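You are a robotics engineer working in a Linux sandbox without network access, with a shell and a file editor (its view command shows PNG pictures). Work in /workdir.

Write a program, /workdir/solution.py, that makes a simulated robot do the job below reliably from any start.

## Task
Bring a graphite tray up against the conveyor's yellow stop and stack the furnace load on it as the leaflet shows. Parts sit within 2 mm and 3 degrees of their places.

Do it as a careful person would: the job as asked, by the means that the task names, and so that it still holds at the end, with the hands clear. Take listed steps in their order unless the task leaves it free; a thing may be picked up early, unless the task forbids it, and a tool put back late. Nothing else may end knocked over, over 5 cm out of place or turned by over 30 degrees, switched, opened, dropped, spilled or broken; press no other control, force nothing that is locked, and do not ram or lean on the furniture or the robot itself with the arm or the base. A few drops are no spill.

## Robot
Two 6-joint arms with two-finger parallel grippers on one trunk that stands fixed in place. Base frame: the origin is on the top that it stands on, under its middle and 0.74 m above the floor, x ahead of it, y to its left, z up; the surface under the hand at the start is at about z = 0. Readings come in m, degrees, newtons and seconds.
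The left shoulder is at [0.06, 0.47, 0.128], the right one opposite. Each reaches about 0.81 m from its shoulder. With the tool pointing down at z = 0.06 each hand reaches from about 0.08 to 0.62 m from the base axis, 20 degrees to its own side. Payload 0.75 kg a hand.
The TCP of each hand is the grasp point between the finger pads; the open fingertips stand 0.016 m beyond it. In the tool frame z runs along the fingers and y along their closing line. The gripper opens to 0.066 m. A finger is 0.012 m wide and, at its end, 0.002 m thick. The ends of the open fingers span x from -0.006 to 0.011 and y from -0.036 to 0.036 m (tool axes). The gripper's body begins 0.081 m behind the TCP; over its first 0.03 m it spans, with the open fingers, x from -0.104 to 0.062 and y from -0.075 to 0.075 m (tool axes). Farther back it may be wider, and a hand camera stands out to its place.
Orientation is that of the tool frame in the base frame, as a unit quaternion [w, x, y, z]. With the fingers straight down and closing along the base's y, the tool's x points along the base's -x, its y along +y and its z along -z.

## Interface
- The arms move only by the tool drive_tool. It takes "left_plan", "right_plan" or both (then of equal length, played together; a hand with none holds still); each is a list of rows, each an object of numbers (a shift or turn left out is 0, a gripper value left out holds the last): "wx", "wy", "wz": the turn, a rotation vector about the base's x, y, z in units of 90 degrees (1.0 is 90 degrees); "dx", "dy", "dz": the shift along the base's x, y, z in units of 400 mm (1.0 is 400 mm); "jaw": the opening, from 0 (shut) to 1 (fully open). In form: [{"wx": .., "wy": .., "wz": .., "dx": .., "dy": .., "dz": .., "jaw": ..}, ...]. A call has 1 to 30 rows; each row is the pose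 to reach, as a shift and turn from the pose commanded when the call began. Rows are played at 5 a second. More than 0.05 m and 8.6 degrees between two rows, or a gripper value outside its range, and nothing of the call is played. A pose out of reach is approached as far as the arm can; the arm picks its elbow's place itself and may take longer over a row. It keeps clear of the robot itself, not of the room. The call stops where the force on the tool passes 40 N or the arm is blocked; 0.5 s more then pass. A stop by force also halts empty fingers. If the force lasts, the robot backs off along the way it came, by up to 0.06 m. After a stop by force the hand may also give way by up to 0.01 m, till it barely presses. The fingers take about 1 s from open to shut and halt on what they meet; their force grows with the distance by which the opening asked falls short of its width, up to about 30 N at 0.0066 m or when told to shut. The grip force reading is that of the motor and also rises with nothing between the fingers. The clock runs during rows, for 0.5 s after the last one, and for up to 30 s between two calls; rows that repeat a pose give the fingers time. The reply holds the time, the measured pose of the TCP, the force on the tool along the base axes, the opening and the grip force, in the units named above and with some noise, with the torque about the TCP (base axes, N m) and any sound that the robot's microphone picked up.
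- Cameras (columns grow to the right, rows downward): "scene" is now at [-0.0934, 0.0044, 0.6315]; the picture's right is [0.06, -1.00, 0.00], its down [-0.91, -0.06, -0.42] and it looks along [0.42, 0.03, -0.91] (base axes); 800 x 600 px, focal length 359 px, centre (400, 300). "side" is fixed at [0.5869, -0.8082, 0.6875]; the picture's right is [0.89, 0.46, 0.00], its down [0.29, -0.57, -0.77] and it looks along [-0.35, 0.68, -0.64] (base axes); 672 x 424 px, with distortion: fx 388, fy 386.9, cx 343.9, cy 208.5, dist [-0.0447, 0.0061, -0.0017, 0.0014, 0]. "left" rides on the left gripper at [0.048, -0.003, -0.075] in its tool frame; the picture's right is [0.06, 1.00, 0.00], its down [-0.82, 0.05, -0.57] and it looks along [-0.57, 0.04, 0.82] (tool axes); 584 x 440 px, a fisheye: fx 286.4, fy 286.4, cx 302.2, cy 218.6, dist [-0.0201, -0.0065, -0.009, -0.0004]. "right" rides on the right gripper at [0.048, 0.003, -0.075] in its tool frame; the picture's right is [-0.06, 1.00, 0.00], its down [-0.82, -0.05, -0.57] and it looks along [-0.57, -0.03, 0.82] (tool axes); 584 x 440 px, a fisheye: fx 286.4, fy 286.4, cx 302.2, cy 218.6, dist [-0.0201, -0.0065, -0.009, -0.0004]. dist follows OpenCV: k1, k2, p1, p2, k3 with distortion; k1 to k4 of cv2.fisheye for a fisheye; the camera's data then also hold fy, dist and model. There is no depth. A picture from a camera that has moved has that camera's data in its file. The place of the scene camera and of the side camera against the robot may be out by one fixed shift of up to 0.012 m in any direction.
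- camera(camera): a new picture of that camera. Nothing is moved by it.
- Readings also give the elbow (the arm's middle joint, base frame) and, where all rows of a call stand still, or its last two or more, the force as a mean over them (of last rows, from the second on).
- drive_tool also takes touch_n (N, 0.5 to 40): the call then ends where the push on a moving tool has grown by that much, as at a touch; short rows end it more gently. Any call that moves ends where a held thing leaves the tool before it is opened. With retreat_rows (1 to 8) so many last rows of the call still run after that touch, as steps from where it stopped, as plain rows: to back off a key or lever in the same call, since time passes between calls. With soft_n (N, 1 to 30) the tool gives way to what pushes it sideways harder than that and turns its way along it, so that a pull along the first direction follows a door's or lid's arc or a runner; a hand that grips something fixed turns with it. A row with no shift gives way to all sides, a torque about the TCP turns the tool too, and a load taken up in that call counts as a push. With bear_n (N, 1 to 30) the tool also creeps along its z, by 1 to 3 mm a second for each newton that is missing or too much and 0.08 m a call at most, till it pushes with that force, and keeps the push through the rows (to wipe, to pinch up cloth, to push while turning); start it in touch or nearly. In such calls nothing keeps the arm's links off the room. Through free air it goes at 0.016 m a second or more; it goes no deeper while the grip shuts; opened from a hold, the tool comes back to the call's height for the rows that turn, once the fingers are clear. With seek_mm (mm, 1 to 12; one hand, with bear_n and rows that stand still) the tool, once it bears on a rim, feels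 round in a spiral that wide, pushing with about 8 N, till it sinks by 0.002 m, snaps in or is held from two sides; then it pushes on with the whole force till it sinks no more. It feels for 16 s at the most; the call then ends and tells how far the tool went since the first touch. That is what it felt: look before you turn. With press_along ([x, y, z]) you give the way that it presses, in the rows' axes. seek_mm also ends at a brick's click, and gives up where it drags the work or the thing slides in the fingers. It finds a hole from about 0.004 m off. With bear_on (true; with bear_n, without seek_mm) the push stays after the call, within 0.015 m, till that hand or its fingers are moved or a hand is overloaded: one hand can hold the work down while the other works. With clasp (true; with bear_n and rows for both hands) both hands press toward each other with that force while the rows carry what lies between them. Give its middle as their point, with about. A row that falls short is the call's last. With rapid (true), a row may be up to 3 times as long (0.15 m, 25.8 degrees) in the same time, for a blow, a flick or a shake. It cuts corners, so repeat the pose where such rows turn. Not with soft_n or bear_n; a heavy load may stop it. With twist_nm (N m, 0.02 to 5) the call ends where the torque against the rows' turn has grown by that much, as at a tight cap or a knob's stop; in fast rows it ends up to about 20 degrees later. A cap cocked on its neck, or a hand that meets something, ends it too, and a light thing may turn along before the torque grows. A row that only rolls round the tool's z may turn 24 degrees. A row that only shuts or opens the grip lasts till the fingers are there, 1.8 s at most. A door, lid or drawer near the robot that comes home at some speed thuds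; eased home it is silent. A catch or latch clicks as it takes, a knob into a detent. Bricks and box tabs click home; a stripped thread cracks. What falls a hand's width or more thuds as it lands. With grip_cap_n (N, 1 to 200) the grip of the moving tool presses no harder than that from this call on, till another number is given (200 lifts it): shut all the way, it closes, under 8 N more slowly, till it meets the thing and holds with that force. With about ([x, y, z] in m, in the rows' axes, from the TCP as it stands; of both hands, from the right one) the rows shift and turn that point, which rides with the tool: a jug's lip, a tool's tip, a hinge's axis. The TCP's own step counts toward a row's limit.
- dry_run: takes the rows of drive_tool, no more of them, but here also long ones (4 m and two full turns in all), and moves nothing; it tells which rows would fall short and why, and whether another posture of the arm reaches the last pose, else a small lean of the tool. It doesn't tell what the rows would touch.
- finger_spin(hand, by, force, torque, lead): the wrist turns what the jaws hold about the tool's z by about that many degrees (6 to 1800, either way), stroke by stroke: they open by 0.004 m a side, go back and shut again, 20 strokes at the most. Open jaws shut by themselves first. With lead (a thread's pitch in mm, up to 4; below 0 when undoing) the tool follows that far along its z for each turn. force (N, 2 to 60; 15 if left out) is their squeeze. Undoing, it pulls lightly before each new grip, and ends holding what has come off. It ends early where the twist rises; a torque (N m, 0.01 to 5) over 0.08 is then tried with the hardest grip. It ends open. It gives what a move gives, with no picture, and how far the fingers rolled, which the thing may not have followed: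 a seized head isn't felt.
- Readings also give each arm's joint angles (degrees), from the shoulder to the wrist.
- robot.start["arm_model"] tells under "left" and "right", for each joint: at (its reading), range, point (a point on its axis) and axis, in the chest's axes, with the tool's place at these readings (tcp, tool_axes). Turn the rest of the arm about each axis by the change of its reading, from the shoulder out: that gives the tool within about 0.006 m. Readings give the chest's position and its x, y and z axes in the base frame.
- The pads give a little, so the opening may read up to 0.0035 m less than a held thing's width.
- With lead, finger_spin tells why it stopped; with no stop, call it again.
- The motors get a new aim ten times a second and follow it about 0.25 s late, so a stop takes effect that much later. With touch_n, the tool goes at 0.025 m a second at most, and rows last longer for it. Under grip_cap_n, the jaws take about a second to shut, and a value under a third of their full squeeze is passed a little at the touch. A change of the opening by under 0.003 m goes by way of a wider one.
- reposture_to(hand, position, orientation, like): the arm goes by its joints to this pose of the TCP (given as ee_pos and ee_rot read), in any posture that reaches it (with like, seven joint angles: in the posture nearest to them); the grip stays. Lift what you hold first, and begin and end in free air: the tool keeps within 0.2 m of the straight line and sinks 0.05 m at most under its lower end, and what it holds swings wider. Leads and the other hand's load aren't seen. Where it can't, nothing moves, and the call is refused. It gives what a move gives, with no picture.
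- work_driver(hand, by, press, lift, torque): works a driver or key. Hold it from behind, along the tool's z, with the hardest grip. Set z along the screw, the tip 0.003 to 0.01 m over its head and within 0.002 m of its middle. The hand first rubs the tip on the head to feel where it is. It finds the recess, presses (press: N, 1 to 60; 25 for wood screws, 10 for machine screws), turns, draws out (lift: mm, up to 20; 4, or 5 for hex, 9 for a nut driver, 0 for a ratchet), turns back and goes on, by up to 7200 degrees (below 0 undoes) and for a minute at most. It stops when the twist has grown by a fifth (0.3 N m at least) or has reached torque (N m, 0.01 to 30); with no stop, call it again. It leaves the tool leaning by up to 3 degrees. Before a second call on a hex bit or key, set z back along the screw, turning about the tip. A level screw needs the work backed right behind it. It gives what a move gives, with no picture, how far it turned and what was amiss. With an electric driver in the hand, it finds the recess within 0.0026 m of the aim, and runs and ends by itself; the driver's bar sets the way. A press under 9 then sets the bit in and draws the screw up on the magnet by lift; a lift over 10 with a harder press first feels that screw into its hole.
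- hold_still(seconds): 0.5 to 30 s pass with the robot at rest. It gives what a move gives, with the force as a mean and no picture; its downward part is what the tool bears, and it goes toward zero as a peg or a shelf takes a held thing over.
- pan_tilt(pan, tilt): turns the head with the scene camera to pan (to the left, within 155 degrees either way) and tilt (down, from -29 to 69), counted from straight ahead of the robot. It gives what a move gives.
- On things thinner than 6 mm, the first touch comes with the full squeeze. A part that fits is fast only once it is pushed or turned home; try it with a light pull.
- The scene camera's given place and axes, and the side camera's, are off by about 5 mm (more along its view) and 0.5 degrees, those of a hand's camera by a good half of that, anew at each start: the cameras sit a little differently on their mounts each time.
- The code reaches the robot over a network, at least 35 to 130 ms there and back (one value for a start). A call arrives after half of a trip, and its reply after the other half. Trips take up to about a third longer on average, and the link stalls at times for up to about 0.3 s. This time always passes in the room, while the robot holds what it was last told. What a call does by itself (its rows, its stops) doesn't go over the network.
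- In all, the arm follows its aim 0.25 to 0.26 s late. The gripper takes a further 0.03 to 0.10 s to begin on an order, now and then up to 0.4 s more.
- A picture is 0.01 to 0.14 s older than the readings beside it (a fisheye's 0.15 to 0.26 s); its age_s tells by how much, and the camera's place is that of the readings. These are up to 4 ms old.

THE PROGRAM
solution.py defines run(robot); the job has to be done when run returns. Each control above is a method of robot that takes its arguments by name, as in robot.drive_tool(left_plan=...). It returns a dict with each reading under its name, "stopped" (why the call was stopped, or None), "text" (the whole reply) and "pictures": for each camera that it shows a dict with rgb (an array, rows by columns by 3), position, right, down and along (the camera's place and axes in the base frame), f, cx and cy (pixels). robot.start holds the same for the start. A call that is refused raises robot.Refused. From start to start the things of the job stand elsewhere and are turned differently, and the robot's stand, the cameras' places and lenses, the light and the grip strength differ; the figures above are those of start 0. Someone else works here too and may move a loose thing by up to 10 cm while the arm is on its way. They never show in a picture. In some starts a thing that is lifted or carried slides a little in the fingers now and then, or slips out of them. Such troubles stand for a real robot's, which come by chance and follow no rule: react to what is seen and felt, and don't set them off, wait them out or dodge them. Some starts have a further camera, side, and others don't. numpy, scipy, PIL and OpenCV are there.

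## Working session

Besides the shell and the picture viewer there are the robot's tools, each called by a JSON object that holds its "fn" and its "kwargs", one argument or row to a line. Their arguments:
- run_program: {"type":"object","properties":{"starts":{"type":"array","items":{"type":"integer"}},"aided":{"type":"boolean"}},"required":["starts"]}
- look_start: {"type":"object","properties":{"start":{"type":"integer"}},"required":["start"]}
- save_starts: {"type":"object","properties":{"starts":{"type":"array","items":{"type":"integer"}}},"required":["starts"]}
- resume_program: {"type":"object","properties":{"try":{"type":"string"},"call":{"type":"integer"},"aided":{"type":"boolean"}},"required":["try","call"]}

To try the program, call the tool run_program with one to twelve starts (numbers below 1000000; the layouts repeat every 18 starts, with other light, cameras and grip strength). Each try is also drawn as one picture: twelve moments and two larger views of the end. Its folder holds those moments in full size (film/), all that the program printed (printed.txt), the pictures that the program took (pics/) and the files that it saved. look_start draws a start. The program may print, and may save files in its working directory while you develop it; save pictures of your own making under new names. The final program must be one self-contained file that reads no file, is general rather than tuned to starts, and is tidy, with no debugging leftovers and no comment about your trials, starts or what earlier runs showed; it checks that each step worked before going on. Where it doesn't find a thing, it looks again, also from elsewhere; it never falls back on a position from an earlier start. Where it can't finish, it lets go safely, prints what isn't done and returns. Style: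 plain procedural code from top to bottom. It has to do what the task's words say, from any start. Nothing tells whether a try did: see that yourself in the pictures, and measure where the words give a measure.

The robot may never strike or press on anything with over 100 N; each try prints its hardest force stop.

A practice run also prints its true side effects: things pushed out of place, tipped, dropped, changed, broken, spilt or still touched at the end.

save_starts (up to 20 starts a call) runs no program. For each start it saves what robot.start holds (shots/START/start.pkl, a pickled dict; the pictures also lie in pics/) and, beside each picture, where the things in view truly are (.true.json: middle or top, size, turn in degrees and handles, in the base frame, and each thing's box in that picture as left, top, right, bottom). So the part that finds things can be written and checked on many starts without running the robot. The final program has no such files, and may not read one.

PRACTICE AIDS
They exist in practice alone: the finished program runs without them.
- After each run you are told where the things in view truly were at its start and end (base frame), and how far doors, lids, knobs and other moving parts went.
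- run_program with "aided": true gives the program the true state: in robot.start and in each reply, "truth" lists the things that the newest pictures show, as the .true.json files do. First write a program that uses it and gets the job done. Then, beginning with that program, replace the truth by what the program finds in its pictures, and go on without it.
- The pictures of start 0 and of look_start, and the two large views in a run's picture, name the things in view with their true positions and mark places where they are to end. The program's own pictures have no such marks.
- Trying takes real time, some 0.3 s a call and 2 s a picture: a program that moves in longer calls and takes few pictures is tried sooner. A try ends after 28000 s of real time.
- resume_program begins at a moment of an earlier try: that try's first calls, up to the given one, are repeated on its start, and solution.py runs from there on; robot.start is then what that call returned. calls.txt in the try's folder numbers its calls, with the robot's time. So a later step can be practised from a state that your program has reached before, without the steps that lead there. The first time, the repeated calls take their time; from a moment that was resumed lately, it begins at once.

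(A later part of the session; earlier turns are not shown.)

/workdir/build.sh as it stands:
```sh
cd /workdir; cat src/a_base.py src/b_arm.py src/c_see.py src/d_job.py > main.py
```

```bash
cd /workdir; for s in 61 62 63; do echo == $s; grep -E "Setback|STACK ERROR|TRAY SET|ODD|REFOUND" runs/032_start$s/log.txt | cut -c1-170; done; python tmp/chk.py runs/032_start6* 2>&1 | tail -20
```

```text
== 61
[55 115s] TRAY SET [ -0.02 129.67  52.71] [-0.03  0.07  0.18] ([300, 37, 60], 0, -90.0)
[373 706s] STACK ERROR [0.93 1.74 0.36]
[384 728s] STACK ERROR [0.98 0.43 1.46]
Setback: the upper tray does not sit on the posts.
[397 757s] TRAY SET [ -2.38 492.43  52.7 ] [0.01 0.5  0.16] ([297, 398, 60], 0, -90.0)
[418 793s] parts 16 bbbbbbp ODD post(366,-54,60 lean 93 to 81) None
[420 796s] parts 16 bbbbbbp ODD post(366,-55,59 lean 95 to 80) None
[513 1002s] STACK ERROR [1.09 1.02 2.51]
[518 1007s] TRAY SET [  0.22 123.49  89.51] [-0.15  0.41  0.14] ([300, 30, 98], 0, -90.0)
== 62
[55 116s] TRAY SET [ -0.17 129.2   52.89] [ 0.06 -0.04  0.16] ([300, 36, 60], 0, -90.0)
[370 709s] STACK ERROR [0.71 0.19 2.2 ]
[380 727s] STACK ERROR [0.85 0.77 4.15]
Setback: the upper tray does not sit on the posts.
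[393 757s] TRAY SET [ -2.87 491.55  52.69] [-0.09  0.35  0.05] ([297, 399, 60], 0, -90.0)
[433 839s] STACK ERROR [0.61 0.33 2.2 ]
[438 844s] TRAY SET [ -0.25 122.34  89.67] [-0.25  0.38 -0.2 ] ([300, 29, 98], 0, -90.0)
== 63
[70 156s] TRAY SET [  0.99 129.17  52.77] [-0.02  0.11  0.41] ([301, 36, 60], 0, -90.0)
Setback: the right arm was stopped (stopped in row 9 (right hand): the held thing left the tool; the commanded pose is now the measured one).
[195 377s] parts 16 bbbbbbpppprrr ODD ring(115,-131,14 lean 97 to 150) ([111, -130, 15], 90, -121.0)
[197 382s] parts 16 bbbbbbpppprrr ODD ring(115,-131,14 lean 97 to 150) ([111, -130, 15], 90, -121.0)
[219 421s] parts 16 bbbbbbpppprr ODD ring(115,-131,14 lean 97 to 150) ([111, -130, 15], 90, -121.0)
[240 458s] parts 16 bbbbbbppppr ODD ring(113,-132,17 lean 92 to 148) ([111, -130, 15], 90, -121.0)
[412 811s] REFOUND [293.92 337.46  52.96] [-0.01  0.01  0.19] ([299, 342, 60], 0, -91.0)
[437 868s] STACK ERROR [0.46 0.27 1.8 ]
[446 883s] STACK ERROR [0.14 0.11 2.44]
Setback: the upper tray does not sit on the posts.
[461 919s] TRAY SET [ -1.31 490.18  52.7 ] [-0.04  0.05 -0.37] ([299, 399, 60], 0, -90.0)
[497 996s] STACK ERROR [0.72 0.56 1.62]
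[502 1001s] TRAY SET [  0.29 122.93  89.73] [-0.05  0.41 -0.17] ([300, 29, 98], 0, -90.0)
032_start61 lower [0. 1.] ring [ 0.5  -0.17] post [0.5 0.5] upper [0. 0.] bush [0.5  0.33] bushL [0.5  0.33] max 1.4 ['post unseen', 'post unseen']
032_start62 lower [0. 0.] ring [-0.17  0.  ] post [-0.33  0.  ] upper [0. 0.] bush [-0.5  -0.33] bushL [-0.5  -0.33] max 1.4 ['post unseen']
032_start63 lower [1. 0.] ring [ 0.17 -0.17] post [-1.  0.] upper [-1.  0.] bush [0.   0.33] bushL [-1.    0.33] max 3.0 ['post unseen', 'post unseen']
ring [ 0.17 -0.11] [0.69 0.81]
post [-0.29  0.14] [0.7  0.35]
upper [-0.33  0.  ] [0.47 0.  ]
bush [0.   0.11] [0.88 0.66]
bushL [-0.33  0.11] [1.   0.66]
```

```bash
cd /workdir; sh build.sh; python tmp/unused.py; awk 'length>128' main.py | wc -l; wc -l main.py; grep -n -i -E "trial|start [0-9]|debug|TODO|earlier run|open\(|np\.load|pickle|truth" main.py; sed -n 1,140p main.py
```

```text
unused def run
attrs never read {None}
0
2123 main.py
754:        trials = RANDOM.multivariate_normal(best, spread, 200)
755:        elite = trials[np.argsort(-score(trials))[:20]]
910:    def score(trials):
911:        classes = look_up(pic.classes, project(pic, carry(inv(camera @ twist(trials)), points)), UNSEEN)
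912:        return agreement[np.arange(len(points)), classes].sum(1) - 3 * ((trials @ firmness) * trials).sum(1)
1053:                pose = guess @ planar(search(lambda trials: agreement(guess @ planar(trials)), spread))
1117:    def contrast(trials):
1120:            inner, outer = (look_up(red, pixels_of(pic, carry(guess @ planar(trials), strip)), np.nan) for strip in strips)
"""Brings a graphite tray up against the conveyor's stop and stacks the furnace load on it.

The load, as the leaflet shows it: six rings in the tray's pockets, four posts in its corner
seats, the second tray on the posts, and six bushes in that tray's pockets.

Both arms are calibrated against the conveyor from their own pictures. Things are located by
fitting models of their edges to those pictures, and every grip and path is checked against a
model of the room. Lengths are in metres and angles in radians; a pose is a 4 x 4 matrix.
"""
from itertools import product
from types import SimpleNamespace as Record

import cv2
import numpy as np
from numpy.linalg import inv, norm
from scipy.spatial import ConvexHull
from scipy.spatial.transform import Rotation

MM = 0.001
DEG = np.pi / 180

# The conveyor. Origin: on the table under the middle of the stop's inner face; y along the belt.
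BELT_TOP, BELT_END = 46 * MM, 637 * MM
RAIL_IN, RAIL_OUT, RAIL_TOP, RAIL_START = 88.7 * MM, 105.8 * MM, 55.3 * MM, -29.4 * MM
STOP_HALF, STOP_BACK, STOP_TOP = 88.1 * MM, -23.7 * MM, 67.4 * MM

# A tray. Origin: the middle of its top face; y along its length.
TRAY_X, TRAY_Y, TRAY_THICK = 85 * MM, 122.5 * MM, 7 * MM
HANDLE_X, HANDLE_Y, HANDLE_TOP = 6.6 * MM, 34.5 * MM, 19.2 * MM
POCKETS = [(x * MM, y * MM) for y in (58, 0, -58) for x in (48, -48)]
SEATS = [(x * MM, y * MM) for y in (104, -104) for x in (66, -66)]
POCKET_RADIUS, SEAT_RADIUS, HOLE_RADIUS, RECESS = 15.75 * MM, 10.6 * MM, 5.7 * MM, 3 * MM

# The parts. Origin: the middle of the bottom face. `steps` are (radius, bottom, top); `rims` and
# `bore` are the (radius, height) at which the rounded edges show; `tips` is the height of the
# fingertips in a grip, and `width` the size that they grip. Between the fingers, blur makes a part
# look nearer by `looms`. It rights itself from a lean of `rights`; a fallen one rests at one of
# the leans `falls` and is gripped at the height `waist`.
SHAPES = {
    "ring": Record(count=6, steps=MM * np.array([(15, 0, 14)]), tips=6.7 * MM, width=30 * MM,
                   looms=1.4 * MM, rights=41 * DEG, falls=[90 * DEG], waist=7 * MM,
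                   rims=MM * np.array([(14.83, 1.2), (14.75, 12.85)]),
                   bore=MM * np.array([(9.1, 0.5), (9, 13.5)])),
    "post": Record(count=4, steps=MM * np.array([(10, 0, 33), (5, 33, 40)]), tips=19 * MM, width=20 * MM,
                   looms=0.5 * MM, rights=21 * DEG, falls=[90 * DEG], waist=20 * MM,
                   rims=MM * np.array([(9.9, 0.3), (9.96, 32.7), (4.9, 33.2), (4.85, 37.7), (2.3, 39.8)]),
                   bore=[]),
    "bush": Record(count=6, steps=MM * np.array([(15, 0, 5), (10, 5, 22)]), tips=10.5 * MM, width=20 * MM,
                   looms=0.9 * MM, rights=41 * DEG, falls=[106 * DEG, 180 * DEG], waist=15 * MM,
                   rims=MM * np.array([(14.85, 1.2), (14.8, 4.2), (10.1, 5.3), (9.63, 21)]),
                   bore=MM * np.array([(6, 0.5), (6, 21.5)])),
}
TALLEST_PART, STOREY, STACK_TOP = 41 * MM, 37 * MM, 115 * MM

# The height of a post's pin, and the least by which a tray that is caught on one stays too high.
PIN, ON_A_PIN = 7 * MM, 4.5 * MM

# The leaflet, a card that leans back. Origin: the middle of its bottom edge; y along that edge.
CARD_HALF, CARD_TOP, CARD_LEAN = 210 * MM, 262 * MM, 0.55

# The hand and the arm. Joints: swing, shoulder, elbow, forearm roll, wrist pitch, tool roll.
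FULL_OPENING, TIP_X, TIP_Z, PAD_Z = 66 * MM, 2 * MM, 16 * MM, 12 * MM
JOINT_AXES = (2, 1, 1, 0, 1, 0)
JOINT_LOW = DEG * np.array([-150, -178, 18, -120, 15, -168])
JOINT_HIGH = DEG * np.array([150, -11, 163, 120, 121, 168])
JOINT_SLACK = DEG * np.array([0.2, 0.55, 0.35, 0.15, 0.2, 0.15])
JOINT_PLAY = DEG * np.array([0.1, 0.1, 0.1, 0.3, 0.3, 0.3])
JOINT_LEAD = DEG * np.array([1.0, 1.4, 1.8, 1.5, 1.8, 1.5])
TILTS = DEG * np.arange(-20, 31, 5)
HOVER = 50 * MM

# The bench stands in a corner: no part of an arm goes farther ahead or to the left than this.
LIMIT_AHEAD, LIMIT_LEFT = 0.72, 0.585

GREY, YELLOW, GREEN, BLUE, UNSEEN = range(5)
MOST_SETBACKS = 25
RANDOM = np.random.default_rng(0)


class Setback(Exception):
    """A step that did not work out."""


# ---------------------------------------------------------------- poses and solids

def frame(position=(0, 0, 0), turn=(0, 0, 0)):
    """The pose (or poses) with this position and rotation vector."""
    position, turn = np.broadcast_arrays(np.asarray(position, float), np.asarray(turn, float))
    pose = np.zeros(position.shape[:-1] + (4, 4))
    pose[..., :3, :3] = Rotation.from_rotvec(turn.reshape(-1, 3).copy()).as_matrix().reshape(turn.shape + (3,))
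    pose[..., :3, 3] = position
    pose[..., 3, 3] = 1
    return pose


def twist(six):
    return frame(six[..., :3], six[..., 3:])


def planar(three):
    return twist(three @ np.eye(6)[[0, 1, 5]])


def spin(axis, angle):
    return frame(turn=np.multiply.outer(angle, np.eye(3)[axis]))


def turn_of(pose):
    return Rotation.from_matrix(pose[..., :3, :3]).as_rotvec()


def lean_of(pose):
    return np.arccos(np.clip(pose[2, 2], -1, 1))


def carry(pose, points):
    """The points, given in the pose's own frame, in its parent frame."""
    points = np.asarray(points, float)
    if points.ndim == 1:
        return pose[..., :3, :3] @ points + pose[..., :3, 3]
    return points @ np.swapaxes(pose[..., :3, :3], -1, -2) + pose[..., None, :3, 3]


def raised(pose, height):
    return frame((0, 0, height)) @ pose


def box(x0, x1, y0, y1, z0, z1):
    """A solid is a list of planes, each with its outward normal."""
    return np.array([[-1, 0, 0, x0], [1, 0, 0, -x1], [0, -1, 0, y0], [0, 1, 0, -y1], [0, 0, -1, z0], [0, 0, 1, -z1]], float)


def drum(radius, z0, z1, sides=12):
    a = np.arange(sides) * 2 * np.pi / sides
    return np.vstack([np.c_[np.cos(a), np.sin(a), 0 * a, 0 * a - radius], [0, 0, -1, z0], [0, 0, 1, -z1]])


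def hull(points):
    return np.unique(np.round(ConvexHull(points).equations, 7), axis=0)
```

```bash
cd /workdir; sh build.sh; cp main.py solution.py; cp main.py tmp/solution_033.py; python -c "import solution; print('ok')"; md5sum solution.py; df -h /workdir | tail -1
```

```text
ok
4f534d9221ad38d113358fc54c16aaa2  solution.py
/dev/vda        252G  4.4G   77G   6% /
```

{"fn": "run_program", "kwargs": {
  "starts": [2000,2001,2002,2003,2004,2005,2006,2007,2008,2009,2010,2011]
}}

```text
start 2000: the program ran to its end; ended at 1047 s after 546 calls; force stops 0; side effects: none; picture: runs/033_start2000/film.png
truly, at the start (base frame, m): pocketed graphite tray middle [0.3, 0.115, 0.06], turned -89.0 degrees; pocketed graphite tray middle [0.3, 0.398, 0.06], turned -91.0 degrees; thick iron ring middle [0.164, -0.165, 0.007], turned -174.0 degrees; flanged iron bush middle [0.571, -0.225, 0.011], turned -143.0 degrees; thick iron ring middle [0.127, -0.242, 0.007], turned -179.0 degrees; flanged iron bush middle [0.292, -0.408, 0.011], turned 163.0 degrees; thick iron ring middle [0.26, -0.287, 0.007], turned -168.0 degrees; flanged iron bush middle [0.521, -0.304, 0.011], turned 30.0 degrees; thick iron ring middle [0.387, -0.189, 0.007], turned -68.0 degrees; flanged iron bush middle [0.349, -0.49, 0.011], turned -112.0 degrees; thick iron ring middle [0.295, -0.159, 0.007], turned -37.0 degrees; flanged iron bush middle [0.548, -0.125, 0.011], turned -28.0 degrees; thick iron ring middle [0.466, -0.341, 0.007], turned 75.0 degrees; flanged iron bush middle [0.094, -0.145, 0.011], turned 109.0 degrees; ceramic post middle [0.245, -0.129, 0.02], turned -69.0 degrees; ceramic post middle [0.392, -0.138, 0.02], turned 55.0 degrees
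truly, at the end (base frame, m): pocketed graphite tray middle [0.299, 0.029, 0.06], turned -90.0 degrees; pocketed graphite tray middle [0.299, 0.029, 0.098], turned -90.0 degrees; thick iron ring middle [0.347, 0.03, 0.057], turned 171.0 degrees; flanged iron bush middle [0.347, 0.029, 0.099], turned -114.0 degrees; thick iron ring middle [0.347, -0.029, 0.057], turned 158.0 degrees; flanged iron bush middle [0.25, 0.029, 0.099], turned -146.0 degrees; thick iron ring middle [0.251, 0.03, 0.057], turned -145.0 degrees; flanged iron bush middle [0.251, 0.087, 0.099], turned 83.0 degrees; thick iron ring middle [0.252, 0.088, 0.057], turned -36.0 degrees; flanged iron bush middle [0.346, -0.029, 0.099], turned -66.0 degrees; thick iron ring middle [0.252, -0.028, 0.057], turned -67.0 degrees; flanged iron bush middle [0.25, -0.029, 0.099], turned 61.0 degrees; flanged iron bush middle [0.347, 0.088, 0.099], turned 128.0 degrees; ceramic post middle [0.232, -0.075, 0.07], turned -91.0 degrees; ceramic post middle [0.234, 0.134, 0.07], turned 48.0 degrees; ceramic post middle [0.365, 0.133, 0.07], turned 43.0 degrees
Setback: the right hand missed the bush.
Setback: the bush is no longer where it was.
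The load is stacked against the stop.

start 2001: the program ran to its end; ended at 1145 s after 631 calls; force stops 0; side effects: none; picture: runs/033_start2001/film.png
truly, at the start (base frame, m): pocketed graphite tray middle [0.3, 0.115, 0.06], turned -89.0 degrees; pocketed graphite tray middle [0.3, 0.398, 0.06], turned -91.0 degrees; thick iron ring middle [0.048, -0.081, 0.007], turned -107.0 degrees; flanged iron bush middle [0.169, 0.15, 0.011], turned 71.0 degrees; thick iron ring middle [0.177, -0.225, 0.007], turned -144.0 degrees; flanged iron bush middle [0.353, -0.226, 0.011], turned 31.0 degrees; thick iron ring middle [0.191, -0.392, 0.007], turned -3.0 degrees; flanged iron bush middle [0.61, -0.364, 0.011], turned -179.0 degrees; thick iron ring middle [0.241, -0.219, 0.007], turned -96.0 degrees; flanged iron bush middle [0.612, -0.294, 0.011], turned -81.0 degrees; thick iron ring middle [0.22, -0.157, 0.007], turned -163.0 degrees; flanged iron bush middle [0.55, -0.208, 0.011], turned -109.0 degrees; thick iron ring middle [0.265, -0.355, 0.007], turned -149.0 degrees; flanged iron bush middle [0.566, -0.153, 0.011], turned -66.0 degrees; ceramic post middle [0.372, -0.316, 0.02], turned -64.0 degrees; ceramic post middle [0.31, -0.147, 0.02], turned -92.0 degrees
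truly, at the end (base frame, m): pocketed graphite tray middle [0.3, 0.03, 0.06], turned -90.0 degrees; pocketed graphite tray middle [0.3, 0.028, 0.098], turned -90.0 degrees; thick iron ring middle [0.252, -0.029, 0.057], turned 82.0 degrees; flanged iron bush middle [0.349, 0.086, 0.099], turned 19.0 degrees; thick iron ring middle [0.348, 0.031, 0.057], turned -166.0 degrees; flanged iron bush middle [0.251, 0.028, 0.099], turned 55.0 degrees; thick iron ring middle [0.349, -0.03, 0.057], turned -72.0 degrees; flanged iron bush middle [0.348, 0.028, 0.099], turned -134.0 degrees; thick iron ring middle [0.252, 0.088, 0.057], turned -82.0 degrees; flanged iron bush middle [0.348, -0.031, 0.099], turned -19.0 degrees; thick iron ring middle [0.349, 0.088, 0.057], turned -157.0 degrees; flanged iron bush middle [0.253, 0.086, 0.099], turned -69.0 degrees; thick iron ring middle [0.252, 0.029, 0.057], turned -111.0 degrees; flanged iron bush middle [0.253, -0.03, 0.099], turned -31.0 degrees; ceramic post middle [0.366, 0.133, 0.07], turned 18.0 degrees; ceramic post middle [0.366, -0.075, 0.07], turned -115.0 degrees
Setback: the ring is no longer where it was.
The load is stacked against the stop.

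start 2002: the program ran to its end; ended at 1169 s after 617 calls; force stops 0; side effects: none; picture: runs/033_start2002/film.png
truly, at the start (base frame, m): pocketed graphite tray middle [0.3, 0.165, 0.06], turned -89.0 degrees; pocketed graphite tray middle [0.3, 0.448, 0.06], turned -91.0 degrees; thick iron ring middle [0.226, -0.187, 0.007], turned 127.0 degrees; flanged iron bush middle [0.408, -0.176, 0.011], turned -10.0 degrees; thick iron ring middle [0.106, -0.076, 0.007], turned -85.0 degrees; flanged iron bush middle [0.429, -0.242, 0.011], turned 94.0 degrees; thick iron ring middle [0.109, -0.269, 0.007], turned 20.0 degrees; flanged iron bush middle [0.322, -0.391, 0.011], turned 65.0 degrees; thick iron ring middle [0.327, -0.088, 0.007], turned 112.0 degrees; flanged iron bush middle [0.484, -0.035, 0.011], turned 13.0 degrees; thick iron ring middle [0.347, -0.21, 0.007], turned -175.0 degrees; flanged iron bush middle [0.324, -0.445, 0.011], turned -178.0 degrees; thick iron ring middle [0.283, -0.158, 0.007], turned 35.0 degrees; flanged iron bush middle [0.479, -0.098, 0.011], turned -55.0 degrees; ceramic post middle [0.478, -0.409, 0.02], turned 112.0 degrees; ceramic post middle [0.164, 0.018, 0.02], turned -38.0 degrees
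truly, at the end (base frame, m): pocketed graphite tray middle [0.3, 0.08, 0.06], turned -90.0 degrees; pocketed graphite tray middle [0.3, 0.08, 0.098], turned -90.0 degrees; thick iron ring middle [0.348, 0.079, 0.057], turned 150.0 degrees; flanged iron bush middle [0.347, 0.139, 0.099], turned 63.0 degrees; thick iron ring middle [0.348, 0.138, 0.057], turned -69.0 degrees; flanged iron bush middle [0.251, 0.08, 0.099], turned 141.0 degrees; thick iron ring middle [0.251, 0.021, 0.057], turned 21.0 degrees; flanged iron bush middle [0.252, 0.022, 0.099], turned 96.0 degrees; thick iron ring middle [0.349, 0.021, 0.057], turned 87.0 degrees; flanged iron bush middle [0.349, 0.022, 0.099], turned 21.0 degrees; thick iron ring middle [0.252, 0.139, 0.057], turned -150.0 degrees; flanged iron bush middle [0.251, 0.139, 0.099], turned -91.0 degrees; thick iron ring middle [0.252, 0.079, 0.057], turned 50.0 degrees; flanged iron bush middle [0.348, 0.081, 0.099], turned -34.0 degrees; ceramic post middle [0.366, 0.185, 0.07], turned -75.0 degrees; ceramic post middle [0.365, -0.025, 0.07], turned 27.0 degrees
Setback: the bush has been moved.
Setback: the bush is no longer where it was.
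The load is stacked against the stop.

start 2003: the program ran to its end; ended at 1013 s after 567 calls; force stops 0; side effects: none; picture: runs/033_start2003/film.png
truly, at the start (base frame, m): pocketed graphite tray middle [0.3, 0.065, 0.06], turned -89.0 degrees; pocketed graphite tray middle [0.3, 0.348, 0.06], turned -91.0 degrees; thick iron ring middle [0.135, -0.171, 0.007], turned -69.0 degrees; flanged iron bush middle [0.414, -0.27, 0.011], turned 44.0 degrees; thick iron ring middle [0.168, -0.284, 0.007], turned -144.0 degrees; flanged iron bush middle [0.551, -0.517, 0.011], turned 25.0 degrees; thick iron ring middle [0.133, -0.347, 0.007], turned -61.0 degrees; flanged iron bush middle [0.438, -0.382, 0.011], turned 80.0 degrees; thick iron ring middle [0.259, -0.202, 0.007], turned -161.0 degrees; flanged iron bush middle [0.433, 0.05, 0.011], turned 90.0 degrees; thick iron ring middle [0.302, -0.267, 0.007], turned 154.0 degrees; flanged iron bush middle [0.1, -0.049, 0.011], turned 160.0 degrees; thick iron ring middle [0.298, -0.388, 0.007], turned 29.0 degrees; flanged iron bush middle [0.202, -0.355, 0.011], turned 108.0 degrees; ceramic post middle [0.233, -0.536, 0.02], turned -36.0 degrees; ceramic post middle [0.308, -0.471, 0.02], turned -60.0 degrees
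truly, at the end (base frame, m): pocketed graphite tray middle [0.3, -0.021, 0.06], turned -90.0 degrees; pocketed graphite tray middle [0.299, -0.02, 0.098], turned -90.0 degrees; thick iron ring middle [0.346, 0.037, 0.057], turned -83.0 degrees; flanged iron bush middle [0.347, -0.019, 0.099], turned 66.0 degrees; thick iron ring middle [0.252, -0.02, 0.057], turned -136.0 degrees; flanged iron bush middle [0.346, -0.077, 0.099], turned 89.0 degrees; flanged iron bush middle [0.251, -0.019, 0.099], turned 129.0 degrees; thick iron ring middle [0.347, -0.08, 0.057], turned 160.0 degrees; flanged iron bush middle [0.346, 0.04, 0.099], turned 22.0 degrees; thick iron ring middle [0.348, -0.02, 0.057], turned 176.0 degrees; flanged iron bush middle [0.25, 0.039, 0.099], turned 116.0 degrees; thick iron ring middle [0.251, 0.037, 0.057], turned 82.0 degrees; flanged iron bush middle [0.251, -0.078, 0.099], turned 136.0 degrees; ceramic post middle [0.233, -0.124, 0.07], turned 62.0 degrees; ceramic post middle [0.365, -0.124, 0.07], turned 7.0 degrees; ceramic post middle [0.365, 0.084, 0.07], turned -177.0 degrees
The load is stacked against the stop.

start 2004: the program ran to its end; ended at 1070 s after 566 calls; force stops 0; side effects: none; picture: runs/033_start2004/film.png
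truly, at the start (base frame, m): pocketed graphite tray middle [0.3, 0.165, 0.06], turned -89.0 degrees; pocketed graphite tray middle [0.3, 0.448, 0.06], turned -91.0 degrees; thick iron ring middle [0.164, -0.14, 0.007], turned 0.0 degrees; flanged iron bush middle [0.113, -0.024, 0.011], turned -4.0 degrees; thick iron ring middle [0.257, -0.268, 0.007], turned 164.0 degrees; flanged iron bush middle [0.361, -0.222, 0.011], turned 177.0 degrees; thick iron ring middle [0.115, -0.191, 0.007], turned -107.0 degrees; flanged iron bush middle [0.33, -0.275, 0.011], turned 175.0 degrees; thick iron ring middle [0.161, -0.063, 0.007], turned 177.0 degrees; flanged iron bush middle [0.045, -0.112, 0.011], turned -19.0 degrees; thick iron ring middle [0.329, -0.087, 0.007], turned -149.0 degrees; flanged iron bush middle [0.388, -0.128, 0.011], turned 84.0 degrees; thick iron ring middle [0.359, -0.398, 0.007], turned 113.0 degrees; flanged iron bush middle [0.495, -0.123, 0.011], turned 45.0 degrees; ceramic post middle [0.069, -0.204, 0.02], turned 75.0 degrees; ceramic post middle [0.046, -0.298, 0.02], turned -39.0 degrees
truly, at the end (base frame, m): pocketed graphite tray middle [0.3, 0.08, 0.06], turned -90.0 degrees; pocketed graphite tray middle [0.3, 0.079, 0.098], turned -90.0 degrees; thick iron ring middle [0.253, 0.137, 0.057], turned 39.0 degrees; flanged iron bush middle [0.348, 0.138, 0.099], turned -24.0 degrees; thick iron ring middle [0.252, 0.08, 0.057], turned 173.0 degrees; flanged iron bush middle [0.252, 0.022, 0.099], turned -146.0 degrees; thick iron ring middle [0.348, 0.022, 0.057], turned -106.0 degrees; flanged iron bush middle [0.348, 0.021, 0.099], turned -154.0 degrees; thick iron ring middle [0.348, 0.138, 0.057], turned -99.0 degrees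; flanged iron bush middle [0.252, 0.138, 0.099], turned -3.0 degrees; flanged iron bush middle [0.348, 0.08, 0.099], turned 99.0 degrees; thick iron ring middle [0.349, 0.079, 0.057], turned 165.0 degrees; flanged iron bush middle [0.251, 0.078, 0.099], turned 82.0 degrees; ceramic post middle [0.366, 0.184, 0.07], turned 110.0 degrees; ceramic post middle [0.234, -0.025, 0.07], turned -68.0 degrees; ceramic post middle [0.235, 0.184, 0.07], turned -121.0 degrees
Setback: the tray cannot be made out.
The load is stacked against the stop.

start 2005: the program ran to its end; ended at 1007 s after 538 calls; force stops 0; side effects: none; picture: runs/033_start2005/film.png
truly, at the start (base frame, m): pocketed graphite tray middle [0.3, 0.115, 0.06], turned -89.0 degrees; pocketed graphite tray middle [0.3, 0.398, 0.06], turned -91.0 degrees; thick iron ring middle [0.075, -0.187, 0.007], turned -10.0 degrees; flanged iron bush middle [0.577, -0.31, 0.011], turned 161.0 degrees; thick iron ring middle [0.151, -0.224, 0.007], turned 161.0 degrees; flanged iron bush middle [0.177, -0.157, 0.011], turned -132.0 degrees; thick iron ring middle [0.047, -0.323, 0.007], turned -81.0 degrees; flanged iron bush middle [0.489, -0.445, 0.011], turned -147.0 degrees; thick iron ring middle [0.213, -0.233, 0.007], turned 144.0 degrees; flanged iron bush middle [0.238, -0.328, 0.011], turned -125.0 degrees; thick iron ring middle [0.411, -0.261, 0.007], turned 172.0 degrees; flanged iron bush middle [0.529, -0.179, 0.011], turned 40.0 degrees; thick iron ring middle [0.157, -0.371, 0.007], turned 103.0 degrees; flanged iron bush middle [0.496, -0.337, 0.011], turned -114.0 degrees; ceramic post middle [0.532, -0.101, 0.02], turned 149.0 degrees; ceramic post middle [0.369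, -0.146, 0.02], turned 104.0 degrees
truly, at the end (base frame, m): pocketed graphite tray middle [0.3, 0.03, 0.06], turned -90.0 degrees; pocketed graphite tray middle [0.299, 0.029, 0.098], turned -90.0 degrees; thick iron ring middle [0.251, 0.089, 0.057], turned -25.0 degrees; flanged iron bush middle [0.251, 0.088, 0.099], turned -139.0 degrees; thick iron ring middle [0.251, 0.03, 0.057], turned 161.0 degrees; flanged iron bush middle [0.347, 0.088, 0.099], turned -141.0 degrees; thick iron ring middle [0.347, -0.029, 0.057], turned -28.0 degrees; flanged iron bush middle [0.251, 0.031, 0.099], turned -72.0 degrees; thick iron ring middle [0.348, 0.03, 0.057], turned 143.0 degrees; flanged iron bush middle [0.252, -0.03, 0.099], turned -103.0 degrees; thick iron ring middle [0.347, 0.088, 0.057], turned -156.0 degrees; flanged iron bush middle [0.348, -0.029, 0.099], turned 68.0 degrees; thick iron ring middle [0.252, -0.029, 0.057], turned 125.0 degrees; flanged iron bush middle [0.347, 0.029, 0.099], turned -62.0 degrees; ceramic post middle [0.233, 0.134, 0.07], turned 179.0 degrees; ceramic post middle [0.234, -0.075, 0.07], turned 83.0 degrees
The load is stacked against the stop.

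start 2006: the program ran to its end; ended at 1005 s after 525 calls; force stops 0; side effects: none; picture: runs/033_start2006/film.png
truly, at the start (base frame, m): pocketed graphite tray middle [0.3, 0.115, 0.06], turned -89.0 degrees; pocketed graphite tray middle [0.3, 0.398, 0.06], turned -91.0 degrees; thick iron ring middle [0.075, -0.13, 0.007], turned -125.0 degrees; flanged iron bush middle [0.567, -0.284, 0.011], turned 148.0 degrees; thick iron ring middle [0.159, -0.261, 0.007], turned 2.0 degrees; flanged iron bush middle [0.596, -0.219, 0.011], turned -123.0 degrees; thick iron ring middle [0.065, -0.256, 0.007], turned -102.0 degrees; flanged iron bush middle [0.468, -0.322, 0.011], turned 17.0 degrees; thick iron ring middle [0.279, -0.152, 0.007], turned 43.0 degrees; flanged iron bush middle [0.354, -0.172, 0.011], turned -53.0 degrees; thick iron ring middle [0.315, -0.255, 0.007], turned 65.0 degrees; flanged iron bush middle [0.231, -0.242, 0.011], turned 113.0 degrees; thick iron ring middle [0.315, -0.35, 0.007], turned 13.0 degrees; flanged iron bush middle [0.213, -0.431, 0.011], turned 96.0 degrees; ceramic post middle [0.186, -0.171, 0.02], turned -133.0 degrees; ceramic post middle [0.573, -0.165, 0.02], turned 59.0 degrees
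truly, at the end (base frame, m): pocketed graphite tray middle [0.301, 0.029, 0.06], turned -90.0 degrees; pocketed graphite tray middle [0.3, 0.029, 0.098], turned -90.0 degrees; thick iron ring middle [0.349, 0.087, 0.057], turned -101.0 degrees; flanged iron bush middle [0.252, 0.086, 0.099], turned -159.0 degrees; thick iron ring middle [0.349, -0.03, 0.057], turned -4.0 degrees; flanged iron bush middle [0.347, -0.031, 0.099], turned -100.0 degrees; thick iron ring middle [0.252, -0.029, 0.057], turned -125.0 degrees; flanged iron bush middle [0.348, 0.029, 0.099], turned 60.0 degrees; thick iron ring middle [0.253, 0.029, 0.057], turned 22.0 degrees; flanged iron bush middle [0.35, 0.087, 0.099], turned -39.0 degrees; thick iron ring middle [0.253, 0.086, 0.057], turned 82.0 degrees; flanged iron bush middle [0.251, 0.028, 0.099], turned 136.0 degrees; thick iron ring middle [0.348, 0.028, 0.057], turned 43.0 degrees; flanged iron bush middle [0.252, -0.029, 0.099], turned 139.0 degrees; ceramic post middle [0.368, 0.133, 0.07], turned -80.0 degrees; ceramic post middle [0.234, -0.074, 0.07], turned 127.0 degrees
The load is stacked against the stop.

start 2007: the program ran to its end; ended at 967 s after 506 calls; force stops 0; side effects: none; picture: runs/033_start2007/film.png
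truly, at the start (base frame, m): pocketed graphite tray middle [0.3, 0.115, 0.06], turned -89.0 degrees; pocketed graphite tray middle [0.3, 0.398, 0.06], turned -91.0 degrees; thick iron ring middle [0.183, -0.169, 0.007], turned -61.0 degrees; flanged iron bush middle [0.482, -0.263, 0.011], turned 53.0 degrees; thick iron ring middle [0.218, -0.26, 0.007], turned -54.0 degrees; flanged iron bush middle [0.172, 0.052, 0.011], turned 2.0 degrees; thick iron ring middle [0.128, -0.274, 0.007], turned -75.0 degrees; flanged iron bush middle [0.125, -0.089, 0.011], turned 154.0 degrees; thick iron ring middle [0.326, -0.164, 0.007], turned -3.0 degrees; flanged iron bush middle [0.507, -0.119, 0.011], turned -123.0 degrees; thick iron ring middle [0.326, -0.226, 0.007], turned -143.0 degrees; flanged iron bush middle [0.302, -0.435, 0.011], turned 177.0 degrees; thick iron ring middle [0.412, -0.292, 0.007], turned -156.0 degrees; flanged iron bush middle [0.022, -0.329, 0.011], turned -140.0 degrees; ceramic post middle [0.172, -0.371, 0.02], turned 124.0 degrees; ceramic post middle [0.451, -0.431, 0.02], turned 116.0 degrees
truly, at the end (base frame, m): pocketed graphite tray middle [0.3, 0.029, 0.06], turned -90.0 degrees; pocketed graphite tray middle [0.3, 0.029, 0.098], turned -90.0 degrees; thick iron ring middle [0.252, 0.029, 0.057], turned -53.0 degrees; flanged iron bush middle [0.348, 0.029, 0.099], turned 86.0 degrees; thick iron ring middle [0.348, -0.029, 0.057], turned -46.0 degrees; flanged iron bush middle [0.253, 0.087, 0.099], turned -67.0 degrees; thick iron ring middle [0.251, -0.03, 0.057], turned -75.0 degrees; flanged iron bush middle [0.348, 0.087, 0.099], turned -165.0 degrees; thick iron ring middle [0.348, 0.087, 0.057], turned 13.0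 degrees; flanged iron bush middle [0.252, 0.028, 0.099], turned -83.0 degrees; thick iron ring middle [0.253, 0.086, 0.057], turned -120.0 degrees; flanged iron bush middle [0.349, -0.029, 0.099], turned -129.0 degrees; flanged iron bush middle [0.252, -0.03, 0.099], turned 161.0 degrees; ceramic post middle [0.233, -0.075, 0.07], turned -167.0 degrees; ceramic post middle [0.365, -0.075, 0.07], turned 177.0 degrees; ceramic post middle [0.365, 0.133, 0.07], turned -43.0 degrees
Setback: the bush is no longer where it was.
Setback: the bush is no longer where it was.
The load is stacked against the stop.

start 2008: the program ran to its end; ended at 1286 s after 634 calls; force stops 0; side effects: none; picture: runs/033_start2008/film.png
truly, at the start (base frame, m): pocketed graphite tray middle [0.3, 0.165, 0.06], turned -89.0 degrees; pocketed graphite tray middle [0.3, 0.448, 0.06], turned -91.0 degrees; thick iron ring middle [0.13, -0.06, 0.007], turned 109.0 degrees; flanged iron bush middle [0.559, -0.374, 0.011], turned -97.0 degrees; thick iron ring middle [0.021, -0.111, 0.007], turned -164.0 degrees; flanged iron bush middle [0.398, -0.43, 0.011], turned -85.0 degrees; thick iron ring middle [0.267, -0.411, 0.007], turned -74.0 degrees; flanged iron bush middle [0.424, -0.363, 0.011], turned -84.0 degrees; thick iron ring middle [0.225, -0.093, 0.007], turned -16.0 degrees; flanged iron bush middle [0.449, -0.29, 0.011], turned -57.0 degrees; thick iron ring middle [0.28, -0.172, 0.007], turned -102.0 degrees; flanged iron bush middle [0.325, -0.113, 0.011], turned 105.0 degrees; thick iron ring middle [0.346, -0.325, 0.007], turned -107.0 degrees; flanged iron bush middle [0.332, -0.39, 0.011], turned 14.0 degrees; ceramic post middle [0.397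, -0.167, 0.02], turned -159.0 degrees; ceramic post middle [0.195, -0.16, 0.02], turned 110.0 degrees
truly, at the end (base frame, m): pocketed graphite tray middle [0.299, 0.08, 0.06], turned -90.0 degrees; pocketed graphite tray middle [0.299, 0.08, 0.098], turned -90.0 degrees; thick iron ring middle [0.348, 0.137, 0.057], turned 147.0 degrees; flanged iron bush middle [0.346, 0.079, 0.099], turned -50.0 degrees; thick iron ring middle [0.252, 0.139, 0.057], turned 173.0 degrees; flanged iron bush middle [0.251, 0.079, 0.099], turned -11.0 degrees; thick iron ring middle [0.347, 0.021, 0.057], turned 75.0 degrees; flanged iron bush middle [0.347, 0.139, 0.099], turned 20.0 degrees; thick iron ring middle [0.252, 0.079, 0.057], turned -38.0 degrees; flanged iron bush middle [0.347, 0.022, 0.099], turned -16.0 degrees; thick iron ring middle [0.348, 0.08, 0.057], turned -105.0 degrees; flanged iron bush middle [0.252, 0.024, 0.099], turned 100.0 degrees; thick iron ring middle [0.252, 0.022, 0.057], turned -76.0 degrees; flanged iron bush middle [0.25, 0.14, 0.099], turned 112.0 degrees; ceramic post middle [0.364, -0.025, 0.07], turned -146.0 degrees; ceramic post middle [0.366, 0.184, 0.07], turned 141.0 degrees
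Setback: the right hand missed the ring.
Setback: the ring is no longer where it was.
The load is stacked against the stop.

start 2009: the program ran to its end; ended at 1134 s after 588 calls; force stops 0; side effects: none; picture: runs/033_start2009/film.png
truly, at the start (base frame, m): pocketed graphite tray middle [0.3, 0.115, 0.06], turned -89.0 degrees; pocketed graphite tray middle [0.3, 0.398, 0.06], turned -91.0 degrees; thick iron ring middle [0.064, -0.066, 0.007], turned -73.0 degrees; flanged iron bush middle [0.116, 0.093, 0.011], turned -33.0 degrees; thick iron ring middle [0.177, -0.242, 0.007], turned 112.0 degrees; flanged iron bush middle [0.441, -0.377, 0.011], turned 94.0 degrees; thick iron ring middle [0.068, -0.329, 0.007], turned -116.0 degrees; flanged iron bush middle [0.249, -0.316, 0.011], turned -99.0 degrees; thick iron ring middle [0.139, -0.067, 0.007], turned 33.0 degrees; flanged iron bush middle [0.426, -0.037, 0.011], turned 111.0 degrees; thick iron ring middle [0.396, -0.26, 0.007], turned -155.0 degrees; flanged iron bush middle [0.322, -0.324, 0.011], turned -79.0 degrees; thick iron ring middle [0.187, -0.379, 0.007], turned -2.0 degrees; flanged iron bush middle [0.6, -0.331, 0.011], turned -100.0 degrees; ceramic post middle [0.303, -0.479, 0.02], turned -36.0 degrees; ceramic post middle [0.39, -0.381, 0.02], turned -16.0 degrees
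truly, at the end (base frame, m): pocketed graphite tray middle [0.3, 0.029, 0.06], turned -90.0 degrees; pocketed graphite tray middle [0.299, 0.029, 0.098], turned -90.0 degrees; thick iron ring middle [0.348, -0.028, 0.057], turned -112.0 degrees; flanged iron bush middle [0.346, 0.088, 0.099], turned -12.0 degrees; thick iron ring middle [0.348, 0.028, 0.057], turned 112.0 degrees; flanged iron bush middle [0.348, -0.029, 0.099], turned 130.0 degrees; thick iron ring middle [0.251, -0.03, 0.057], turned 162.0 degrees; flanged iron bush middle [0.252, -0.028, 0.099], turned -77.0 degrees; thick iron ring middle [0.348, 0.088, 0.057], turned 55.0 degrees; flanged iron bush middle [0.25, 0.088, 0.099], turned 84.0 degrees; thick iron ring middle [0.253, 0.087, 0.057], turned -129.0 degrees; flanged iron bush middle [0.251, 0.03, 0.099], turned -41.0 degrees; thick iron ring middle [0.251, 0.028, 0.057], turned -62.0 degrees; flanged iron bush middle [0.347, 0.028, 0.099], turned -54.0 degrees; ceramic post middle [0.366, -0.074, 0.07], turned 32.0 degrees; ceramic post middle [0.234, 0.133, 0.07], turned 44.0 degrees
Setback: the bush is no longer where it was.
The load is stacked against the stop.

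start 2010: the program ran to its end; ended at 1135 s after 591 calls; force stops 0; side effects: none; picture: runs/033_start2010/film.png
truly, at the start (base frame, m): pocketed graphite tray middle [0.3, 0.115, 0.06], turned -89.0 degrees; pocketed graphite tray middle [0.3, 0.398, 0.06], turned -91.0 degrees; thick iron ring middle [0.073, -0.224, 0.007], turned -72.0 degrees; flanged iron bush middle [0.158, -0.038, 0.011], turned -174.0 degrees; thick iron ring middle [0.197, -0.315, 0.007], turned -3.0 degrees; flanged iron bush middle [0.361, -0.176, 0.011], turned 70.0 degrees; thick iron ring middle [0.24, -0.396, 0.007], turned -81.0 degrees; flanged iron bush middle [0.554, -0.16, 0.011], turned 36.0 degrees; thick iron ring middle [0.195, -0.154, 0.007], turned -49.0 degrees; flanged iron bush middle [0.135, -0.319, 0.011], turned -31.0 degrees; thick iron ring middle [0.213, -0.254, 0.007], turned 144.0 degrees; flanged iron bush middle [0.339, -0.303, 0.011], turned -83.0 degrees; thick iron ring middle [0.283, -0.296, 0.007], turned 158.0 degrees; flanged iron bush middle [0.36, -0.357, 0.011], turned -47.0 degrees; ceramic post middle [0.492, -0.324, 0.02], turned 153.0 degrees; ceramic post middle [0.489, -0.094, 0.02], turned 55.0 degrees
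truly, at the end (base frame, m): pocketed graphite tray middle [0.299, 0.029, 0.06], turned -90.0 degrees; pocketed graphite tray middle [0.3, 0.029, 0.098], turned -91.0 degrees; thick iron ring middle [0.348, 0.029, 0.057], turned -103.0 degrees; flanged iron bush middle [0.348, 0.087, 0.099], turned 148.0 degrees; flanged iron bush middle [0.252, 0.029, 0.099], turned 92.0 degrees; thick iron ring middle [0.347, -0.03, 0.057], turned -127.0 degrees; flanged iron bush middle [0.252, 0.087, 0.099], turned 68.0 degrees; thick iron ring middle [0.348, 0.089, 0.057], turned -45.0 degrees; flanged iron bush middle [0.25, -0.03, 0.099], turned -25.0 degrees; thick iron ring middle [0.252, -0.03, 0.057], turned 174.0 degrees; flanged iron bush middle [0.348, 0.028, 0.099], turned -52.0 degrees; thick iron ring middle [0.253, 0.088, 0.057], turned -164.0 degrees; flanged iron bush middle [0.348, -0.029, 0.099], turned -11.0 degrees; ceramic post middle [0.366, 0.133, 0.07], turned -149.0 degrees; ceramic post middle [0.365, -0.075, 0.07], turned 62.0 degrees; ceramic post middle [0.233, -0.075, 0.07], turned 61.0 degrees
Setback: the tray has slipped out of the left hand.
Setback: the left arm was stopped (stopped in row 2 (left hand): the held thing left the tool; the commanded pose is now the measured one).
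Setback: the ring has been moved.
The load is stacked against the stop.

start 2011: the program ran to its end; ended at 1243 s after 621 calls; force stops 0; side effects: none; picture: runs/033_start2011/film.png
truly, at the start (base frame, m): pocketed graphite tray middle [0.3, 0.115, 0.06], turned -89.0 degrees; pocketed graphite tray middle [0.3, 0.398, 0.06], turned -91.0 degrees; thick iron ring middle [0.098, 0.011, 0.007], turned 66.0 degrees; flanged iron bush middle [0.182, -0.166, 0.011], turned 0.0 degrees; thick iron ring middle [0.158, -0.308, 0.007], turned 51.0 degrees; flanged iron bush middle [0.302, -0.438, 0.011], turned 173.0 degrees; thick iron ring middle [0.236, -0.226, 0.007], turned -15.0 degrees; flanged iron bush middle [0.344, -0.493, 0.011], turned 47.0 degrees; thick iron ring middle [0.398, -0.24, 0.007], turned 49.0 degrees; flanged iron bush middle [0.422, 0.1, 0.011], turned -72.0 degrees; thick iron ring middle [0.239, -0.283, 0.007], turned -175.0 degrees; flanged iron bush middle [0.129, -0.23, 0.011], turned 64.0 degrees; thick iron ring middle [0.399, -0.3, 0.007], turned 150.0 degrees; flanged iron bush middle [0.213, -0.482, 0.011], turned -157.0 degrees; ceramic post middle [0.433, -0.492, 0.02], turned 47.0 degrees; ceramic post middle [0.522, -0.384, 0.02], turned -4.0 degrees
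truly, at the end (base frame, m): pocketed graphite tray middle [0.3, 0.029, 0.06], turned -90.0 degrees; pocketed graphite tray middle [0.299, 0.029, 0.098], turned -90.0 degrees; flanged iron bush middle [0.252, 0.088, 0.099], turned 2.0 degrees; thick iron ring middle [0.346, -0.03, 0.057], turned 48.0 degrees; flanged iron bush middle [0.251, 0.029, 0.099], turned -128.0 degrees; thick iron ring middle [0.252, 0.088, 0.057], turned 0.0 degrees; flanged iron bush middle [0.346, 0.087, 0.099], turned 164.0 degrees; thick iron ring middle [0.348, 0.029, 0.057], turned 75.0 degrees; flanged iron bush middle [0.251, -0.029, 0.099], turned 40.0 degrees; thick iron ring middle [0.251, 0.029, 0.057], turned -147.0 degrees; flanged iron bush middle [0.347, 0.027, 0.099], turned -12.0 degrees; thick iron ring middle [0.348, 0.089, 0.057], turned -159.0 degrees; flanged iron bush middle [0.347, -0.031, 0.099], turned 8.0 degrees; ceramic post middle [0.365, 0.133, 0.07], turned 167.0 degrees; ceramic post middle [0.234, 0.133, 0.07], turned 56.0 degrees; ceramic post middle [0.233, -0.075, 0.07], turned 28.0 degrees
The load is stacked against the stop.
```

```bash
cd /workdir; ls runs/033_start2008 runs/033_start2008/film; ls runs/033_start2008/pics | wc -l; ls runs/033_start2008/pics | tail -5; cat tmp/chk.py | head -40
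```

```text
runs/033_start2008:
calls.txt
film
film.png
pics
printed.txt
solution.py

runs/033_start2008/film:
00_0s.png
01_37s.png
02_82s.png
03_154s.png
04_221s.png
05_313s.png
06_435s.png
07_599s.png
08_785s.png
09_974s.png
10_1141s.png
11_1286s.png
366
683_left.png
686_left.json
686_left.png
689_right.json
689_right.png
# final true offsets (mm) from an aided run's last sightings
import sys,pickle,numpy as np
np.set_printoptions(suppress=True,precision=2,linewidth=200)
P=np.array([(x,y) for y in (58,0,-58) for x in (48,-48)]); S=np.array([(x,y) for y in (104,-104) for x in (66,-66)])
A={k:[] for k in ('ring','post','upper','bush','bushL')}
for run in sys.argv[1:]:
    f=open(run+'/calls.pkl','rb'); seen=[]
    while True:
        try: n,kw,r=pickle.load(f)
        except Exception: break
        if r.get('truth'): seen.append(r['truth'])
    T=[t for s in seen for t in s]
    def last(name,xyz,tol=6):
        c=[t for t in T if name in t['name'] and np.abs(np.array(t['centre'])*1000-xyz).max()<tol]
        return c[-1] if c else None
    y0=min((29,79,-21),key=lambda y:last('tray',(300,y,98)) is None)
    lo,up=last('tray',(300,y0,60)),last('tray',(300,y0,98))
    if not up: print(run,'no stack'); continue
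    c=lambda t:np.array(t['centre'][:2])*1000; bad=[]
    def offs(name,base,pts,z):
        out=[]
        for p in pts:
            t=last(name,np.r_[c(base)+p,z])
            if t is None: bad.append(name+' unseen'); continue
            if t['tilt'] or round(t['centre'][2]*1000)!=z: bad.append((name,t['tilt'],t['centre']))
            out.append(c(t)-c(base)-p)
        return np.array(out)
    o=dict(ring=offs('ring',lo,P,57),post=offs('post',lo,S,70),upper=offs('tray',lo,[(0,0)],98),bush=offs('bush',up,P,99)); o['bushL']=o['bush']+o['upper']
    for k in o: A[k]+=list(o[k])
    print(run[5:],'lower',c(lo)-(300,y0),*[f'{k} {v.mean(0)}' for k,v in o.items()],'max',np.linalg.norm(o['bushL'],axis=1).max().round(1),bad)
for k,v in A.items(): print(k,np.mean(v,0),np.std(v,0))
```

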